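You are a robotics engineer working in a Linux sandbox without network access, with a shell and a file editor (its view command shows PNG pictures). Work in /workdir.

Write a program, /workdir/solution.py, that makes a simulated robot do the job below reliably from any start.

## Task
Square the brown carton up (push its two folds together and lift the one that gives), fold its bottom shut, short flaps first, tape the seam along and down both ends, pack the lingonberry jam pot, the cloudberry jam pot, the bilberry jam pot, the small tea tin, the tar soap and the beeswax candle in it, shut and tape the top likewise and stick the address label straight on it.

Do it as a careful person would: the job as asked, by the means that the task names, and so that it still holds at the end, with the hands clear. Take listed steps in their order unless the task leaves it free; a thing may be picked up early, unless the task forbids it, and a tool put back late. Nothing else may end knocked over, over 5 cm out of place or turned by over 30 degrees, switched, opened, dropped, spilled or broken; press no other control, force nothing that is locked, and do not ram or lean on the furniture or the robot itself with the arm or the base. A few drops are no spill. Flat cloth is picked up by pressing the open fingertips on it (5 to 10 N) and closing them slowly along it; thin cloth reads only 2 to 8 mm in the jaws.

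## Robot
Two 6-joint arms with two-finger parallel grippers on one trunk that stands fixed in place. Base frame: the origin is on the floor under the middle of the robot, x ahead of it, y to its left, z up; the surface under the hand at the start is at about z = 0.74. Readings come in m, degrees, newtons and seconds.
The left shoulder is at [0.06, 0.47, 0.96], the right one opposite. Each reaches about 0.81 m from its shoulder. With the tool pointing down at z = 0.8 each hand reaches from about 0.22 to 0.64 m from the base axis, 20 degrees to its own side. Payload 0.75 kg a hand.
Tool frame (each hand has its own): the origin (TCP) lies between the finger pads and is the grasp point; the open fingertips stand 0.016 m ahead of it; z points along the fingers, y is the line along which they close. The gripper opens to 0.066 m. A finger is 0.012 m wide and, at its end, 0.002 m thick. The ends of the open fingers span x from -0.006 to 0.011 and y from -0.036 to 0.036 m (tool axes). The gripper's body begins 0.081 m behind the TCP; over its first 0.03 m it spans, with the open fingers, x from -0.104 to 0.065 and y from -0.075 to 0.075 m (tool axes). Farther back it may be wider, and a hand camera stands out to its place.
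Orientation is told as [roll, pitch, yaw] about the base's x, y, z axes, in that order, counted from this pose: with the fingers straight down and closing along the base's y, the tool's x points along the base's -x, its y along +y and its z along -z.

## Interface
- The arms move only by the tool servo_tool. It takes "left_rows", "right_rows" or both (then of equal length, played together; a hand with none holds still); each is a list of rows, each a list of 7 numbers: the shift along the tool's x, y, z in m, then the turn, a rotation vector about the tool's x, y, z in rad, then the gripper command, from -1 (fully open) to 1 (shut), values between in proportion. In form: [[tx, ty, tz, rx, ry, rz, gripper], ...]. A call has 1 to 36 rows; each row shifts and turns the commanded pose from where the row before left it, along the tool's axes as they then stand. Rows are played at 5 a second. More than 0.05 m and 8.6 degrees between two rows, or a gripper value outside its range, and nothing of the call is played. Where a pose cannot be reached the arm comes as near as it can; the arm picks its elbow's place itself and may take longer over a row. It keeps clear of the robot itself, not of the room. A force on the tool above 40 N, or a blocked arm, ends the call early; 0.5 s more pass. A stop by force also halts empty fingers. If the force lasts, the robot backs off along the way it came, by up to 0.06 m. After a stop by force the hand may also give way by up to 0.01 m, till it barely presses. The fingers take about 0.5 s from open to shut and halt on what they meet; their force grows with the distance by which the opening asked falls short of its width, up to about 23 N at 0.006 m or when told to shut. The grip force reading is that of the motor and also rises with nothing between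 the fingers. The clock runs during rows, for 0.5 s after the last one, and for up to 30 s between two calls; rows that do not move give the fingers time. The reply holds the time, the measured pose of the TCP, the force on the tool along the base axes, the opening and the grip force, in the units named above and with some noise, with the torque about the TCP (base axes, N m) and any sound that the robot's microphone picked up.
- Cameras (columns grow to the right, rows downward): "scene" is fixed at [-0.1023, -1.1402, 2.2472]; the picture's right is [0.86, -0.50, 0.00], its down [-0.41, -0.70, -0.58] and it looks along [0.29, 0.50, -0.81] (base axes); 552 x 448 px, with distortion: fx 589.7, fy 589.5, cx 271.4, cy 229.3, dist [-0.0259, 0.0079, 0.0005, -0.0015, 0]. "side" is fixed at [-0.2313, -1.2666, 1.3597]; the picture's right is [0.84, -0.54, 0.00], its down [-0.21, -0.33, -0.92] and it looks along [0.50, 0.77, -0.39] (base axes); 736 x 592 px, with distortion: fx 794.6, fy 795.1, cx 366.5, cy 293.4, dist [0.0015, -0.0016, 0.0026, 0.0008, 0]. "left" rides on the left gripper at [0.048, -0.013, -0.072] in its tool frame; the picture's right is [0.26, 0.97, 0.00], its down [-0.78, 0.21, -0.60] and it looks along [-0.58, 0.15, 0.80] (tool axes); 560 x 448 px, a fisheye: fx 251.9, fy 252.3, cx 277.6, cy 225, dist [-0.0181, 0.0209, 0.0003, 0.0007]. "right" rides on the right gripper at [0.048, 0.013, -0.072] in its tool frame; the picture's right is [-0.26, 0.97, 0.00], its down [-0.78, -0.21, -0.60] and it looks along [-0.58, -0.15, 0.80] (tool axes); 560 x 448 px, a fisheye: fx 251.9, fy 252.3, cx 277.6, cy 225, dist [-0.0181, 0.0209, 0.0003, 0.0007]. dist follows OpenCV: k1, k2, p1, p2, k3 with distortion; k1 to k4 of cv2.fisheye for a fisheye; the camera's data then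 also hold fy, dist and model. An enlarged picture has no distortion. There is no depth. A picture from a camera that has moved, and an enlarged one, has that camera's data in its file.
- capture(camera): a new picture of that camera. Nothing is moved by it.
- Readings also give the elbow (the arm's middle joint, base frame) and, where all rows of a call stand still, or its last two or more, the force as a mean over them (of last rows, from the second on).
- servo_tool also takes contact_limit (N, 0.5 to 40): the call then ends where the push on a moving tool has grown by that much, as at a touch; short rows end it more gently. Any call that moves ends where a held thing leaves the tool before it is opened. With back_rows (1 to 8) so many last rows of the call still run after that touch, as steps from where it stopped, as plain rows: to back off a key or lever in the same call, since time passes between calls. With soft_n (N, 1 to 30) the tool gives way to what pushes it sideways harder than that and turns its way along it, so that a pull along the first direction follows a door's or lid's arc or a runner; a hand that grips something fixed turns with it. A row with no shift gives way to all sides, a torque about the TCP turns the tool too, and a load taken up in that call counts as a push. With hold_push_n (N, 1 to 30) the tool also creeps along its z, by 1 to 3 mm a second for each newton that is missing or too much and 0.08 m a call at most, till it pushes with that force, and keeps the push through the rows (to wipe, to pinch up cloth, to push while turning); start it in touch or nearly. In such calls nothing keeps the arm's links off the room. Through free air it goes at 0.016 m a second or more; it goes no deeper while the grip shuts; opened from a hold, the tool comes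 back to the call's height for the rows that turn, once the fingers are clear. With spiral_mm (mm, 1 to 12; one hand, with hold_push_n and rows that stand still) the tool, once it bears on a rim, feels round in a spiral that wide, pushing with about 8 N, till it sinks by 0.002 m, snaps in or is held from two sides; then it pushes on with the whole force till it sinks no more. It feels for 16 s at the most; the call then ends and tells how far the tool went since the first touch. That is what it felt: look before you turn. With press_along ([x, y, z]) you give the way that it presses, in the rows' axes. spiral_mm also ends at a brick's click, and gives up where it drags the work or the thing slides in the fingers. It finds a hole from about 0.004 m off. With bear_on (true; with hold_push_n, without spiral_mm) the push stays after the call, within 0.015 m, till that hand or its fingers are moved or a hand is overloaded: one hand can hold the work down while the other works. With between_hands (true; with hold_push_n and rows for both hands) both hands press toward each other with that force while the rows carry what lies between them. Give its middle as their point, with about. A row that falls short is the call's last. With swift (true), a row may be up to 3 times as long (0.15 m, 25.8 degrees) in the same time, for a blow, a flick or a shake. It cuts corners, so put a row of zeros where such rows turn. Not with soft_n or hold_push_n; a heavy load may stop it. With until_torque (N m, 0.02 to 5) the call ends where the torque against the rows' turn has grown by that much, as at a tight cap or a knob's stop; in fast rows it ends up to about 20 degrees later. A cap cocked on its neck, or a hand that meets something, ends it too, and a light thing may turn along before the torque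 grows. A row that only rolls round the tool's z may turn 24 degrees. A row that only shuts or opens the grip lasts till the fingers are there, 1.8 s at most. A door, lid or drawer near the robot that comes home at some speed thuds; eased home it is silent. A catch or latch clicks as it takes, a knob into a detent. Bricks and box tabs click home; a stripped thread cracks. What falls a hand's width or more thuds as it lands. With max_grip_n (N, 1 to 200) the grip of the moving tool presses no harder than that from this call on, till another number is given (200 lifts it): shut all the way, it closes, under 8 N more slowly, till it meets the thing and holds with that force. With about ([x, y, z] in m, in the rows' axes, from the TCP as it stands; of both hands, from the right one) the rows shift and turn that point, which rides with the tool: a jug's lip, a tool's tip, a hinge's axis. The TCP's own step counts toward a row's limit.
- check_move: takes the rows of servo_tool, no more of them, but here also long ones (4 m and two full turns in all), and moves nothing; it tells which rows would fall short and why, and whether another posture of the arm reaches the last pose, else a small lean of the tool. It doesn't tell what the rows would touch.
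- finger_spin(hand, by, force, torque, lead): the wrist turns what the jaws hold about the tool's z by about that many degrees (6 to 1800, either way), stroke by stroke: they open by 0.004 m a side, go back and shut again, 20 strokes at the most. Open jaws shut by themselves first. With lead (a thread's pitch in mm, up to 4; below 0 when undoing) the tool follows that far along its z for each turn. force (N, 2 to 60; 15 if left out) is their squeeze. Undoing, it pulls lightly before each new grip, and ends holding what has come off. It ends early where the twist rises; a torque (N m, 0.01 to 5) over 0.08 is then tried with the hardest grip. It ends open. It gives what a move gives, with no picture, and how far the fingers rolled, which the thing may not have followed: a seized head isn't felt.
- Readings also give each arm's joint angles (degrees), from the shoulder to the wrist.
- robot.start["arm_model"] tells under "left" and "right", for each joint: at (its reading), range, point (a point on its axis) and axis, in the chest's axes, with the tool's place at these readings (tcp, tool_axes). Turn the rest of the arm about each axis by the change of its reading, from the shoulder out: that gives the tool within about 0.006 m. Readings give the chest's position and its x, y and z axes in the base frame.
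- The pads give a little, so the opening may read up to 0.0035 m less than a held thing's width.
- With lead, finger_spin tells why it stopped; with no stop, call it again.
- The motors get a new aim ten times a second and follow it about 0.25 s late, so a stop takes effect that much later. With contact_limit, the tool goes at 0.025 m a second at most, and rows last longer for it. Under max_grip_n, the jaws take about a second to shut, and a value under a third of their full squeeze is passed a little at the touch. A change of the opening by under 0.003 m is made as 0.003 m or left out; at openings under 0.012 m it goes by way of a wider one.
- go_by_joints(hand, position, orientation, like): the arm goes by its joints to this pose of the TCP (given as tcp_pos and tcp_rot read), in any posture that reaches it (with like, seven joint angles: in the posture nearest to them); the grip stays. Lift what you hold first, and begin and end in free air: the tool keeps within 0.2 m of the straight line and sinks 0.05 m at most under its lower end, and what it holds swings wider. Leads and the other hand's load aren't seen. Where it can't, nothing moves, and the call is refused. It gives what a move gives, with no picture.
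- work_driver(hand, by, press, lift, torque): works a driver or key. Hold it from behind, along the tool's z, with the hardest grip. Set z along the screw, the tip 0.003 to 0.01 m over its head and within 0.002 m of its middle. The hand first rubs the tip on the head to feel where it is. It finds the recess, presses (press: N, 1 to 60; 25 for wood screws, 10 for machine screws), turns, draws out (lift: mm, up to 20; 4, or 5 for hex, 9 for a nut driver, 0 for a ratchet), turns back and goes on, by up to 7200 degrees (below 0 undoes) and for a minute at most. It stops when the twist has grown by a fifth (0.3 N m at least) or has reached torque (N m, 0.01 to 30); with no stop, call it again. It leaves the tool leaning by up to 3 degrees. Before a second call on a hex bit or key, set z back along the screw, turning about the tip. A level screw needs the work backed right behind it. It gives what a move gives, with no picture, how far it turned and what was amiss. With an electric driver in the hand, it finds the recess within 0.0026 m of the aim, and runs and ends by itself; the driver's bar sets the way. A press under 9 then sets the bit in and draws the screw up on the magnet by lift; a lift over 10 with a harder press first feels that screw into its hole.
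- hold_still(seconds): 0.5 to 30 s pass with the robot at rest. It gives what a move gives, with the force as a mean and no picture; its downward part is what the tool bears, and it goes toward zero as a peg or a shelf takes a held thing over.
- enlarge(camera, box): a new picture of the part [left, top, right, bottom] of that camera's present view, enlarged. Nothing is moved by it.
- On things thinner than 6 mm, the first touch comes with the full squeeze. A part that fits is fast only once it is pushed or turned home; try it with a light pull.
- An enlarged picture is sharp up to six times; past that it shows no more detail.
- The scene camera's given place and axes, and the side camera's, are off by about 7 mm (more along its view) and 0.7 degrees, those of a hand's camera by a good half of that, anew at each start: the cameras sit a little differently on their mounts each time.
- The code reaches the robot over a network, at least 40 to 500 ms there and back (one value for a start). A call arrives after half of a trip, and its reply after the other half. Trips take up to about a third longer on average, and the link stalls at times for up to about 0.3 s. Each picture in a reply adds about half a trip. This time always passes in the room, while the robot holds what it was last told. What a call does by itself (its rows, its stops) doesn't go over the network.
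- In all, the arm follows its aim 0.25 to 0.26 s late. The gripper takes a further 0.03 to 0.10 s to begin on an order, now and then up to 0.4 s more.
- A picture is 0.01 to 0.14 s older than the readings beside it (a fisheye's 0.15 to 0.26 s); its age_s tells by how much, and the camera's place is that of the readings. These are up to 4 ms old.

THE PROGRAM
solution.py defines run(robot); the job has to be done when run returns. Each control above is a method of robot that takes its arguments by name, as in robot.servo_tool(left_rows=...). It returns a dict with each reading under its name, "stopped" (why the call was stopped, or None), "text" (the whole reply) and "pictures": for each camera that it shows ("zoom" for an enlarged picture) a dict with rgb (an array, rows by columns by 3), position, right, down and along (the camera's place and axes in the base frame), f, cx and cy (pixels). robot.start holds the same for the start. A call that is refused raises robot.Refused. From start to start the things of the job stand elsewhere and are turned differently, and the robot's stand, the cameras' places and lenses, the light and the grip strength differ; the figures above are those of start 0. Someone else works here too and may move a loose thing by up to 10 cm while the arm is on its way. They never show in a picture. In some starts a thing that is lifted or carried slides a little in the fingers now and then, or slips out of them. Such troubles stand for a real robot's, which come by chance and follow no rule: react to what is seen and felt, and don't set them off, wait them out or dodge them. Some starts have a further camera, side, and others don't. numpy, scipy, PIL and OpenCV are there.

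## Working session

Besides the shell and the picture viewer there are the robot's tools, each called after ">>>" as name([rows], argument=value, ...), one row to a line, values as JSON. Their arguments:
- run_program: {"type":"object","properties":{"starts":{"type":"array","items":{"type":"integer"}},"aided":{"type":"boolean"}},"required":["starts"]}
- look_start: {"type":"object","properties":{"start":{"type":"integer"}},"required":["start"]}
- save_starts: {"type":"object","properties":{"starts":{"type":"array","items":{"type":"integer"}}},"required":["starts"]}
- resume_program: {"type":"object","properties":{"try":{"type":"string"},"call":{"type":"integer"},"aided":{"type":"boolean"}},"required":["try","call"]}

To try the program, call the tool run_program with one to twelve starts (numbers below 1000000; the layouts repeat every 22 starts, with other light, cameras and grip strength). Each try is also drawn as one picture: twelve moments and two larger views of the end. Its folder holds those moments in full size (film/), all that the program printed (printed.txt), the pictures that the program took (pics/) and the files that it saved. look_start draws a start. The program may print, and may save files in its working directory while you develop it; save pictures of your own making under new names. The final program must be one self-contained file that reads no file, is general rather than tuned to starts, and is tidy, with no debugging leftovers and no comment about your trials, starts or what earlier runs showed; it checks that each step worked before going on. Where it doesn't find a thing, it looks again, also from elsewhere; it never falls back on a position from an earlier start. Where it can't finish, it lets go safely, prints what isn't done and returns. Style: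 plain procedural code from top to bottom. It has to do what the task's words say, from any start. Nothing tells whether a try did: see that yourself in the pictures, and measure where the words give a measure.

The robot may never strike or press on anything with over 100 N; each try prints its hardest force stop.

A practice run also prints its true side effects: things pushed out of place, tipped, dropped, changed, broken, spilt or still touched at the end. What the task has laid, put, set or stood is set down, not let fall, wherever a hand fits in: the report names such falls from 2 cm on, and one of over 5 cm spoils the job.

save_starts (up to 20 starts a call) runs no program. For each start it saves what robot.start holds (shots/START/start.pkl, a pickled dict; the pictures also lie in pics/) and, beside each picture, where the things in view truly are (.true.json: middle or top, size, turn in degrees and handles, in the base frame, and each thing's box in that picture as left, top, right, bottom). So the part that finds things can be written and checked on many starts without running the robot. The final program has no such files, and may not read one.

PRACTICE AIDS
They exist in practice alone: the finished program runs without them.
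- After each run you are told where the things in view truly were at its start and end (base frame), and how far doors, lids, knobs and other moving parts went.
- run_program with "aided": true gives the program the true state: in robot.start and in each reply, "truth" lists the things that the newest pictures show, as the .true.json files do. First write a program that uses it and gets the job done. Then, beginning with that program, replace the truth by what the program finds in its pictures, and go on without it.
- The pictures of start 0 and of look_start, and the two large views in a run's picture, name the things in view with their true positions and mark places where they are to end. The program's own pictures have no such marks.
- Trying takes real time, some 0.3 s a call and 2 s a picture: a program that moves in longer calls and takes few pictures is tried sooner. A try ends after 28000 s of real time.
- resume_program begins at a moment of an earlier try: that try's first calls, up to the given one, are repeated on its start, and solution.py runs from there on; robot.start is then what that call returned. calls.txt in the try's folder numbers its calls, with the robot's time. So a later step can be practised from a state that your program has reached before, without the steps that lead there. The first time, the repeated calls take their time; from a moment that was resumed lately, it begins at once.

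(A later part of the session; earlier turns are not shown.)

```bash
cd /workdir; ls; ls dev; ls runs | tail -5
```

```text
dev
pics
runs
shots
solution.py
start0
v
build.py
carve.py
coll.py
dry.py
e.py
e_close.py
e_hold.py
e_overfold.py
e_short.py
e_stand.py
e_tip2.py
flaps.py
geo.py
last.sh
lib.py
mont.py
t1.py
t2.py
t3.py
t4.py
t5.py
t6.py
tab.py
tab2.py
tv.py
055_start11
056_start11
057_start11
058_start11
059_start11
```

```bash
cd /workdir; cat dev/lib.py
```

```text
import numpy as np, cv2, json, pickle, time
from scipy.spatial.transform import Rotation as Rot
TABLE=0.74
R0=np.diag([-1.,1.,-1.])
X,Y,Z=np.eye(3)
S={'n':0}
HANDS=('left','right')
def vec(*a): return np.array(a,float)
def unit(v): v=np.asarray(v,float); return v/np.linalg.norm(v)
def turn(axis,deg): return Rot.from_rotvec(unit(axis)*np.radians(deg)).as_matrix()
def rot_of(rpy): return Rot.from_euler('xyz',rpy,degrees=True).as_matrix()@R0
def rpy_of(R): return Rot.from_matrix(R@R0).as_euler('xyz',degrees=True)
def rotvec(R): return Rot.from_matrix(R).as_rotvec()
def frame(z,y):
    z=unit(z); y=unit(y-(y@z)*z); return np.c_[np.cross(y,z),y,z]
def call(name,**kw):
    S['n']+=1
    r=getattr(ROBOT,name)(**kw)
    if 't' in r: S['r']={k:v for k,v in r.items() if k not in('pictures','text')}
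    if r.get('truth'): S['T']={t['name'].replace('brown carton ',''):t for t in r['truth']}
    for c,p in r.get('pictures',{}).items():
        f=f"p{S['n']:03d}_{kw.get('camera')}"
        cv2.imwrite(f+'.png',p['rgb'][...,::-1]); json.dump({k:(v.tolist() if hasattr(v,'tolist') else v) for k,v in p.items() if k!='rgb'},open(f+'.json','w'))
    if name!='servo_tool': dump()
    return r
def dump():
    with open('state.pk','ab') as f: pickle.dump(S,f)
def read(h): r=S['r']; return np.array(r[h+'_tcp_pos']),rot_of(r[h+'_tcp_rot'])
def begin(robot):
    global ROBOT
    ROBOT=robot
    if RESUME:
        S.update(pickle.loads(RESUME)); return
    S['r']={k:v for k,v in robot.start.items() if k not in('pictures','text')}
    S['cams']={k:{a:b for a,b in v.items() if a!='rgb'} for k,v in robot.start['pictures'].items()}
    if robot.start.get('truth'): S['T']={t['name'].replace('brown carton ',''):t for t in robot.start['truth']}
    for h in HANDS: S[h]=list(read(h))+[-1.]
def grip_for(gap): return float(np.clip(1-2*gap/0.066,-1,1))
def move(left=None,right=None,v=0.15,w=35,hold=1,quiet=False,**opt):
    """each hand: a list of (p,R,g) waypoints (None keeps the value)"""
    ways={h:([t] if isinstance(t,tuple) else t) for h,t in (('left',left),('right',right)) if t is not None}
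    for h in ways: track(h,ways[h],verbose=False)
    m=max(len(t) for t in ways.values())
    cur={h:list(S[h]) for h in ways}; poses={h:[] for h in ways}
    for i in range(m):
        nxt={}; n=1
        for h,t in ways.items():
            wp=tuple(t[min(i,len(t)-1)])+(None,None)
            nxt[h]=[cur[h][k] if wp[k] is None else wp[k] for k in range(3)]
            n=max(n,int(np.ceil(np.linalg.norm(nxt[h][0]-cur[h][0])/(v*0.2)-1e-6)),int(np.ceil(np.degrees(np.linalg.norm(rotvec(cur[h][1].T@nxt[h][1])))/(w*0.2)-1e-6)))
        for h in ways:
            a,b=cur[h],nxt[h]; rv=rotvec(a[1].T@b[1])
            poses[h]+=[[a[0]+(b[0]-a[0])*k/n,a[1]@Rot.from_rotvec(rv*k/n).as_matrix(),b[2]] for k in range(1,n+1)]
        cur=nxt
    for h in ways: poses[h]+=[poses[h][-1]]*hold
    N=len(poses[h])
    for i in range(0,N,36):
        kw={}
        for h in ways:
            rows=[]; a=S[h]
            for b in poses[h][i:i+36]:
                rows.append([float(x) for x in np.r_[a[1].T@(b[0]-a[0]),rotvec(a[1].T@b[1]),b[2]]]); a=b
            kw[h+'_rows']=rows
        r=call('servo_tool',**kw,**opt)
        for h in ways: S[h]=list(poses[h][i:i+36][-1])
        extra=[l for l in r['text'].split('\n') if not l.startswith(('t:','left_','right_','chest','left joints allow','right joints allow','stops so far'))]
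        if extra: print('  !!',extra)
        if r['stopped'] or 'out of reach' in r['text']:
            for h in ways: S[h][:2]=read(h)
            dump()
            if 'out of reach' in r['text'] and 'short by 0.00' not in r['text']:
                for h in ways: show(h)
                raise SystemExit
            break
        dump()
    if not quiet:
        for h in ways: show(h)
    return r
def show(h):
    r=S['r']; p,R=read(h)
    print(f"[{S['n']}] {h[0]} p",p.round(3),'e',((p-S[h][0])*1000).round().astype(int),np.degrees(rotvec(R@S[h][1].T)).round(1),'F',np.round(r.get(h+'_mean force',r[h+'_force'])).astype(int),'gap',r[h+'_finger_gap'],'j',np.delete(np.round(r[h+'_joint angles']).astype(int),2))
def snap(P,size=0.35,cams=('side','scene')):
    for c in cams:
        p=S['cams'][c]; d=np.asarray(P)-p['position']; z=d@p['along']
        u=p['cx']+p['f']*(d@p['right'])/z; v=p['cy']+p['f']*(d@p['down'])/z; k=p['f']*size/z/2
        W,H=(736,592) if c=='side' else (552,448)
        call('enlarge',camera=c,box=[int(max(0,u-k*1.2)),int(max(0,v-k)),int(min(W,u+k*1.2)),int(min(H,v+k))])
def angles():
    print('   ',{k:t['now'] for k,t in S['T'].items() if 'now' in t},{k:(t.get('centre',t.get('top')),t['yaw'],t.get('tilt')) for k,t in S['T'].items() if k in('brown carton','inside','red tape gun')})

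def look_from(h,C,P,up):
    """tool pose with the camera at C looking at P; up = world direction of tool +x roughly"""
    a=vec(-0.58,0.15 if h=='left' else -0.15,0.80); o=vec(0.048,-0.013 if h=='left' else 0.013,-0.072)
    A=frame(a,np.cross(a,X)); d=unit(P-C); B=frame(d,np.cross(d,up)); R=B@A.T
    return C-R@o,R

def shoulder(h): return vec(0.06,0.47 if h=='left' else -0.47,0.96)
def forearm(h,w):
    d=w-shoulder(h); n=np.linalg.norm(d); az=np.arctan2(d[1],d[0])
    el=np.arctan2(d[2],np.hypot(d[0],d[1])); m=min(n,0.6057)
    a=np.arccos((0.3058**2+m*m-0.09)/(2*0.3058*m)); b=np.arccos((0.09+m*m-0.3058**2)/(0.6*m))
    j2=90-np.degrees(el+a)-11.2; pitch=np.degrees(b-el)
    return n,[np.degrees(az),j2,pitch+90-j2],turn(Z,np.degrees(az))@turn(Y,pitch)
TOOL=np.c_[Z,Y,X]*vec(1,1,1)
def ikf(h,p,R):
    n,j,F=forearm(h,p-0.1997*R[:,2]); M=F.T@R
    j6=np.degrees(np.arccos(np.clip(M[0,2],-1,1))); j5=np.degrees(np.arctan2(M[1,2],-M[2,2]))
    N=(turn(X,j5)@turn(Y,j6)).T@M; j7=np.degrees(np.arctan2(N[2,1],N[1,1]))
    return n,np.r_[j,j5,j6,j7]
def ik(h,p,R):
    n,j=ikf(h,p,R); return float(round(n,3)),np.round(j).astype(int).tolist()
def swing_ways(h,p,R,g=None,flip=False,start=None,q0=None,n=10):
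    p0,R_0=start or S[h][:2]
    q0=joints_near(h,p0,R_0,joints_now(h) if q0 is None else q0)[1][3:]; q1=ikf(h,p,R)[1][3:]
    if flip: q1=vec(q1[0]-180*np.sign(q1[0]),-q1[1],q1[2]-180*np.sign(q1[2]))
    w0,w1=p0-0.1997*R_0[:,2],p-0.1997*R[:,2]; out=[]
    for k in range(1,n+1):
        w=w0+(w1-w0)*k/n; q=q0+(q1-q0)*k/n
        Rk=forearm(h,w)[2]@turn(X,q[0])@turn(Y,q[1])@turn(X,q[2])@np.c_[-Z,Y,X]
        out.append((w+0.1997*Rk[:,2],Rk,g))
    assert np.allclose(out[-1][1],R,atol=1e-6)
    return out
def swing(h,p,R,g=None,flip=False,v=0.2,w=40,**k): return move(**{h:swing_ways(h,p,R,g,flip)},v=v,w=w,**k)
def go(h,p=None,R=None,g=None,**kw): return move(**{h:(p,R,g)},**kw)
def fix(h,p,n=1):
    for _ in range(n): go(h,S[h][0]+(p-read(h)[0]),quiet=True)
    show(h)
def down(yaw=0,tilt=0,toward=0):
    return turn(turn(Z,toward)@Y,-tilt)@turn(Z,yaw)@R0
def pickplace(h,a,b,R,z=0.785,gap=0.066):
    a=vec(a[0],a[1],z); b=vec(b[0],b[1],z+0.002)
    go(h,a+0.08*Z,R,-1.,v=0.2,quiet=True); go(h,a+0.04*Z,quiet=True); e=a+0.04*Z-read(h)[0]; go(h,a+e,v=0.08)
    go(h,g=1.,hold=4,max_grip_n=12)
    move(**{h:[(a+0.1*Z,),(b+0.1*Z,),(b+0.02*Z,)]},v=0.15,quiet=True); e=b+0.02*Z-read(h)[0]; go(h,b+e,v=0.05)
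    go(h,g=-1.,hold=3,max_grip_n=200,quiet=True); go(h,b+0.1*Z,quiet=True)
def carton():
    t=S['T']['brown carton']; Rz=turn(Z,t['yaw']); return vec(*t['centre'][:2],TABLE),Rz[:,0],Rz[:,1]

def ang(P=(0.42,-0.19,0.85),size=0.5,cams=('side',)):
    snap(vec(*P),size,cams); T=S['T']; b=T.get('brown carton',{})
    print('  @%d t%.0f'%(S['n'],S['r']['t']),' '.join(''.join(w[0] for w in k.split()[:2]).replace('bw','K').replace('lw','L').replace('rw','R')+'=%.0f'%t['now'] for k,t in sorted(T.items()) if 'now' in t),b.get('centre'),b.get('yaw'),b.get('tilt'))

def joints_near(h,p,R,q):
    n,j=ikf(h,p,R); best=None
    for c in (j[3:],np.array([j[3]+180,-j[4],j[5]+180])):
        c=c.copy(); c[[0,2]]=q[[3,5]]+(c[[0,2]]-q[[3,5]]+180)%360-180
        if best is None or np.abs(c-q[3:]).sum()<np.abs(best-q[3:]).sum(): best=c
    return n,np.r_[j[:3],best]
def joints_now(h):
    q=np.delete(np.array(S['r'][h+'_joint angles'],float),2)
    return q*(vec(-1,1,1,-1,1,-1) if h=='left' else 1)
def track(h,ways,q=None,start=None,verbose=True):
    q=joints_now(h) if q is None else q; a=start or S[h][:2]; out=[]; Q=[]; N=[]
    for w in ways:
        w=tuple(w)+(None,); b=[a[0] if w[0] is None else w[0],a[1] if w[1] is None else w[1]]; rv=rotvec(a[1].T@b[1])
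        for k in range(1,13):
            n,q=joints_near(h,a[0]+(b[0]-a[0])*k/12,a[1]@Rot.from_rotvec(rv*k/12).as_matrix(),q); Q.append(q); N.append(n)
        a=b
    Q=np.array(Q)
    if verbose: print('   track',h,'reach %.3f..%.3f'%(min(N),max(N)),'min',Q.min(0).astype(int),'max',Q.max(0).astype(int),'end',q.astype(int),'|j6|min',int(np.abs(Q[:,4]).min()))
    bad=max(N)>0.602 or np.abs(Q[:,[3,5]]).max()>175 or Q[:,1].max()>70 or Q[:,4].max()>126 or Q[:,4].min()<-105 or Q[:,2].max()>165
    if bad:
        print('   BAD track',h,'reach %.3f..%.3f'%(min(N),max(N)),'min',Q.min(0).astype(int),'max',Q.max(0).astype(int)); raise SystemExit
    return q,a

GP=vec(-0.054,-0.0175,-0.008); GR0=down(180,5,0); GR=down(180,41,0); ROLLER=vec(0.1485,-0.0505,0.006)
def gunpose(c,t,lean,g=1.):
    a=np.radians(lean); gx=-Z*np.cos(a)-t*np.sin(a); gy=-t*np.cos(a)+Z*np.sin(a); G=np.c_[gx,gy,np.cross(gx,gy)]
    return c+G@(GP-ROLLER),G@GR,g
def gun():
    t=S['T'].get('red tape gun'); p,R=read('right'); G=R@GR.T
    print('   gun',t and (((np.array(t['centre'])-(p-G@GP))*1000).round(),t['yaw'],t['tilt']),'roller',(p+G@(ROLLER-GP)).round(3),[k for k in S['T'] if 'tape' in k and 'gun' not in k])
```

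```bash
cd /workdir; cat dev/flaps.py; for f in dev/e_overfold.py dev/e_stand.py dev/e_hold.py dev/e_close.py; do echo "#### $f"; cat $f; done
```

```text
def azim(v): return float(np.degrees(np.arctan2(v[1],v[0])))
def aim(az,pitch,roll):
    """roll 0: fisheye down, +90: fisheye to the right of the pointing direction, 180: fisheye up"""
    return down(az,90-pitch,az)@turn(Z,-roll)
def flap_point(H,n,a,r):
    t=np.radians(a); return H+r*(np.cos(t)*Z+np.sin(t)*n)+0.002*np.sin(t)*(np.sin(t)*Z-np.cos(t)*n)
LOWER=vec(0.002,0.036,0.016); UPPER=vec(0.002,-0.035,0.016); UNDER=vec(-0.004,0,0.016)
def edge_pose(H,n,a,lift=0.,over=0.022,yaw=0,side=1,pitch=None,lean=0):
    """the outer face of the lower finger lies on the flap's free edge"""
    pitch=np.interp(a,[50,70,90],[12,26,38]) if pitch is None else pitch
    s=np.radians(21-pitch); d=turn(Z,yaw)@n; R=turn(n,lean)@aim(azim(d),pitch,90*side)
    tip=flap_point(H,n,a,0.075)+over*(np.cos(s)*d+np.sin(s)*Z)+lift*Z
    return tip-R@(LOWER*vec(1,side,1)),R,-1.
def far_pose(H,n,a,lift=0.):
    pitch=np.interp(a,[60,105],[36,64]); s=np.radians(13); R=aim(azim(-n),pitch,90)
    tip=flap_point(H,n,a,np.interp(a,[25,55],[0.075,0.058]))-np.interp(a,[15,50],[0.018,0.])*(np.cos(s)*n+np.sin(s)*Z)+lift*Z
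    return tip-R@LOWER,R,-1.
def hold_pose(H,n,a,lift=0.):
    """H,n: far flap; the upper fingertip is on it"""
    R=turn(-n,16)@aim(azim(-n),np.interp(a-lift*1000,[35,60,90],[45,50,60]),90)
    return flap_point(H,n,a,0.048)+lift*Z-R@UPPER,R,-1.
def jump(h,p,R,flip=False):
    q=ikf(h,p,R)[1]
    if flip: q[3:]=q[3]-180*np.sign(q[3]),-q[4],q[5]-180*np.sign(q[5])
    like=np.insert(q*(vec(-1,1,1,-1,1,-1) if h=='left' else 1),2,0)
    S[h][:2]=p,R
    r=call('go_by_joints',hand=h,position=[float(x) for x in p],orientation=[float(x) for x in rpy_of(R)],like=[float(x) for x in like]); show(h)
def boxpose(*dry):
    if dry and 'DRY' in globals(): return dry
    T=S['T']; t=T['brown carton']; e=turn(Z,t['yaw'])@X; e=e*np.sign(e[0]); f=np.cross(Z,e)
    c=(vec(*t['centre'])+vec(*T['back wall']['centre']))/2 if 'back wall' in T else vec(*t['centre'])+0.0765*f
    return vec(c[0],c[1],TABLE),e,f
def long_pose(H,n,a,lift=0.,yaw=0,over=None):
    d=turn(Z,yaw)@n; pitch=np.interp(a,[55,90],[10,26]); s=np.radians(20-pitch); R=aim(azim(d),pitch,180)
    over=np.interp(a,[40,60],[0.015,0.02]) if over is None else over
    tip=flap_point(H,n,a,0.075)+over/(d@n)*(np.cos(s)*d+np.sin(s)*Z)+lift*Z
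    return tip-R@UNDER,R,1.
def both_pose(M,f,h,yaw=0,over=0.035):
    """left finger laid over both long flaps; M on the seam"""
    d=turn(Z,yaw)@-f; R=aim(azim(d),np.interp(h,[0,0.04],[25,21]),180); return M+over*d/(d@-f)+h*Z-R@UNDER,R,1.

def near_pose(H,n,a,lift=0.): return edge_pose(H,n,a,lift,over=np.interp(a,[0,40],[0.035,0.048]),pitch=np.interp(a,[45,60,75],[12,30,44]),lean=np.interp(a,[30,70],[0,16]))
def tip_pose(H,n,a,lift=0.,yaw=0,r=0.05):
    R=aim(azim(n)+yaw,35,180); return flap_point(H,n,a,r)+lift*Z-R@UNDER,R,1.
def roller():
    p,R=read('right'); return p+R@GR.T@(ROLLER-GP)
class Tape:
    def __init__(s,c,e): s.c,s.e,s.f=c,e,np.cross(Z,e); s.B=np.c_[e,s.f,Z]; s.off=S.get('off',np.zeros(3))
    def to(s,a,b,l,free=(1,1,1),v=0.04,n=1,gain=0.8,y=0.):
        for k in range(n):
            go('right',*gunpose(s.c+s.B@(vec(a,y,b)+s.off),-s.e,l),v=v,w=20,quiet=True)
            at=s.B.T@(roller()-s.c); s.off=s.off-gain*(at-vec(a,y,b))*free; S['off']=s.off
        r=S['r']; print(f"[{S['n']}] want",a,b,l,'at',(at*1000).round(),'off',(s.off*1000).round(),'F',np.round(r['right_force']),'j',np.delete(np.round(r['right_joint angles']).astype(int),2))
        return at
    def at(s): return s.B.T@(roller()-s.c)
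    def true(s):
        t=S['T'].get('red tape gun')
        if not t or 'DRY' in globals(): return 0.
        y=(vec(*t['centre'])-s.c)@s.f-0.1415*np.cos(np.radians(t['tilt']))
        print('   true lateral %.0f tilt %d'%(y*1000,t['tilt']),[round(v['now'],1) for k,v in S['T'].items() if k in('front bottom flap','back bottom flap')]); return y
    def roll(s,d,pts,N=1,v=0.025,hold=1,y=0.):
        """pts: (da,db,lean) cumulative shifts of the commanded roller place"""
        R=S['right'][1]; c=roller(); S['right'][0]=c-R@GR.T@(ROLLER-GP)
        ways=[gunpose(c+s.B@vec(a,y,b),-s.e,l) for a,b,l in pts]
        d=s.B@unit([d[0],0,d[1]])
        r=move(right=ways,hold_push_n=N,press_along=[float(x) for x in R.T@d],quiet=True,v=v,w=15,hold=hold)
        p,R=S['right'][:2]; S['right'][0]=roller()-R@GR.T@(ROLLER-GP); S['off']=s.off=np.zeros(3); dump()
        print(f"[{S['n']}] roll at",(s.at()*1000).round(),'F',np.round(r['right_force']),'gap',r['right_finger_gap'],'j',np.delete(np.round(r['right_joint angles']).astype(int),2))
def press(h,d,N,ways,**k):
    r=move(**{h:ways},hold_push_n=N,press_along=[float(x) for x in S[h][1].T@d],quiet=True,**k)
    print('   press err',((read(h)[0]-S[h][0])*1000).round(),'F',np.round(r[h+'_force']))
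    return r
#### dev/e_overfold.py
def run(robot):
    begin(robot)
    O,ex,ey=carton(); az=np.degrees(np.arctan2(ex[1],ex[0]))
    def ang(pic=True):
        snap(O+0.07*Z,0.45,['side']); print(S['r']['t'],{k:t['now'] for k,t in S['T'].items() if 'now' in t and 'wall' in k},S['T']['brown carton'].get('centre'),S['T']['brown carton']['yaw'],S['T']['brown carton'].get('tilt'))
    B=O+0.105*ex+0.002*Z
    def vb(th,pre=0.,off=0*Z):
        t=np.radians(th); r=np.cos(t)*ex+np.sin(t)*Z
        C=B+(0.15-pre)*r+0.003*Z+0.001*ex
        R=down(az+180,-np.interp(th,[30,70,90,125,150],[0,15,38,38,25]),az+180)
        return C+0.009*R[:,0]+off,R,-1.
    for a in (35,90,120,150): print(ik('right',*vb(a)[:2]))
    move(right=[vb(32,0,0.04*ex+0.05*Z),vb(32,0,0.02*ex)],v=0.1)
    move(right=[vb(a,0.003) for a in range(35,86,5)],v=0.06); show('left'); ang()
    move(right=[vb(90,0.010),vb(94,0.016)],v=0.06); show('left'); ang()
    go('left',S['left'][0]-0.15*ex+0.06*Z,v=0.1); ang()
    move(right=[vb(a,0.014) for a in range(95,121,5)],v=0.06); ang()
    move(right=[vb(a,0.010) for a in range(125,151,5)],v=0.06,hold=10); ang()
    move(right=[vb(a,0.002) for a in range(145,80,-10)]+[vb(85,0,0.02*Z+0.02*ex),vb(70,0,0.03*Z+0.05*ex)],v=0.06); ang()
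#### dev/e_stand.py
def run(robot):
    begin(robot)
    O,ex,ey=carton()
    K=O+0.155*Z+0.008*ex
    R=frame(ey,-Z)
    p=K-0.052*ey
    c=vec(0.40,-0.17,TABLE)
    Rd=frame(-Z,-X); q=c+vec(0.077,0,0.175)
    p0=S['right'][0]
    w=[(p0+0.06*Z,)]+swing_ways('right',p-0.12*ey+0.07*Z,R,start=(p0+0.06*Z,S['right'][1]))+[(p-0.11*ey,R)]
    print([x[0].round(2).tolist() for x in w])
    track('right',w+[(p,),(p+0.1*Z,),(q+0.08*Z,Rd),(q,)])
    move(right=w,v=0.12); fix('right',p-0.11*ey)
    e=S['right'][0]-(p-0.11*ey)
    go('right',p+e,v=0.08)
    go('right',g=1.,hold=5); ang()
    move(right=[(p+0.1*Z,),(q+0.08*Z,Rd)],v=0.08,w=25); ang()
    go('right',q-0.004*Z,v=0.04); ang()
    go('right',g=-0.2,hold=4); go('right',q+0.12*Z); ang()
    print(S['T']['brown carton'],[ (k,t['pivot'],t['axis']) for k,t in S['T'].items() if 'pivot' in t])
#### dev/e_hold.py
def run(robot):
    begin(robot)
    O,ex,ey=carton()
    K=O+0.155*Z+0.008*ex
    R=frame(ey,-Z)
    p=K-0.052*ey
    c=vec(0.385,-0.08,TABLE); e=turn(Z,-10)@X; f=np.cross(Z,e)
    q=c-0.077*f+0.175*Z; Rd=frame(-Z,f)
    p0=S['right'][0]
    w=[(p0+0.06*Z,)]+swing_ways('right',p-0.12*ey+0.07*Z,R,start=(p0+0.06*Z,S['right'][1]))+[(p-0.11*ey,R)]
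    move(right=w,v=0.12,quiet=True); fix('right',p-0.11*ey)
    d=S['right'][0]-(p-0.11*ey)
    go('right',p+d,v=0.08,quiet=True)
    go('right',g=1.,hold=5,quiet=True)
    move(right=[(p+0.1*Z,),(q+0.09*Z-0.06*Y,frame(-Z,-ey)),(q+0.04*Z,Rd)],v=0.08,w=30,quiet=True)
    go('right',q-0.004*Z,v=0.04,quiet=True)
    go('right',g=-0.2,hold=4,quiet=True); go('right',q+0.125*Z); P=c+0.17*Z; ang(P)
    c,e,f=boxpose(c,e,f); print(c,e); o=0.012*f
    Hn=c-0.107*e+0.168*Z; Hf=c+0.107*e+0.168*Z; Hl=c+0.0765*f+0.172*Z; Hr=c-0.0765*f+0.172*Z
    def far(ws,**k): move(right=[far_pose(Hf+o,-e,*w) for w in ws],**k)
    go('right',S['right'][0]+0.03*Z,g=-1.,quiet=True)
    def lp(a,l): return long_pose(Hl+np.interp(a,[45,90],[0.075,0.03])*e,-f,a,l,yaw=np.interp(a,[45,90],[2,12]))
    p,R,g=lp(0,0.06)
    go('left',S['left'][0]+0.18*Z,None,1.,quiet=True)
    swing('left',p+0.08*f,R,quiet=True)
    swing('right',*far_pose(Hf+o,-e,0,0.06),quiet=True)
    far([(0,0.015)],quiet=True)
    far([(a,-0.007) for a in (0,10,20,30,40,50,60,70,80,90,100)],v=0.04,quiet=True); ang(P)
    far([(80,0),(60,0.005),(55,0.06)],v=0.06,quiet=True)
    w=lambda a,l:near_pose(Hn+o,e,a,l)
    move(right=[w(0,0.05),w(0,0.015)],quiet=True)
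    move(right=[w(a,-0.007) for a in (0,10,20,30,40,50,60,70)],v=0.04); ang(P)
    def hold(ws,**k): move(right=[hold_pose(Hf+o,-e,*w) for w in ws],**k)
    hold([(55,0.02),(55,0)],v=0.04); ang(P)
    hold([(70,-0.003),(80,-0.005),(90,-0.005)],v=0.04); ang(P,0.35)
    T=S['T']
    if 'DRY' not in globals() and min(t['now'] for k,t in T.items() if k in('left bottom flap','right bottom flap'))<85: return
    def left(ws,**k): move(left=[lp(*w) for w in ws],**k)
    left([(0,0.06),(0,0.015)],quiet=True)
    left([(a,-0.007) for a in (0,10,20,30,35)],v=0.03); ang(P,0.35,cams=('side','scene'))
    go('right',S['right'][0]+0.04*Z-0.008*f,v=0.05); ang(P,0.35)
    go('right',S['right'][0]+0.09*Z-0.025*f,v=0.1,quiet=True)
    go('right',S['right'][0]+0.03*Z-0.12*f,None,1.,v=0.15,quiet=True)
    left([(a,-0.007) for a in (40,50,60)],v=0.03); ang(P,0.35)
#### dev/e_close.py
def run(robot):
    begin(robot)
    c,e,f=boxpose(); P=c+0.17*Z; print(c,e)
    Hl=c+0.0765*f+0.172*Z; Hr=c-0.0765*f+0.172*Z
    def left(ws,**k): move(left=[tip_pose(Hl-0.06*e,-f,a,l,yaw=10) for a,l in ws],**k)
    left([(45,0.06),(45,0.012)],quiet=True)
    left([(a,-0.004) for a in (45,60,75,90)]+[(90,-0.012)],v=0.04); ang(P,0.35)
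    def right(ws,**k): move(right=[long_pose(Hr+0.06*e,f,a,l,over=0.025) for a,l in ws],**k)
    swing('right',*long_pose(Hr+0.06*e,f,0,0.06,over=0.025),quiet=True)
    right([(0,0.015)],quiet=True)
    right([(a,-0.007) for a in (0,10,20,30,40,50,60,70,80,90)],v=0.04); ang(P,0.35)
    def both(hs,**k): move(left=[both_pose(c+0.172*Z-0.065*e,f,h,10,over=0.02) for h in hs],**k)
    left([(90,0.04)],quiet=True); both([0.04,0.015],quiet=True); both([-0.015],v=0.04); ang(P,0.35)
    go('right',S['right'][0]+0.06*Z,quiet=True); go('right',S['right'][0]-0.15*f+0.03*Z,None,-1.,quiet=True); ang(P,0.35,cams=('side','scene'))
    q=vec(0.505,-0.51,0.769); G=turn(Z,-11); p=q+G@GP; R=G@GR0
    swing('right',p+0.12*Z,R); go('right',p+0.04*Z,quiet=True); d=p+0.04*Z-read('right')[0]; go('right',p+d,v=0.08)
    go('right',g=1.,hold=5)
    go('right',p+0.1*Z,v=0.05,quiet=True); go('right',p+0.22*Z,G@GR,quiet=True); snap(q+0.2*Z,0.5); gun()
```

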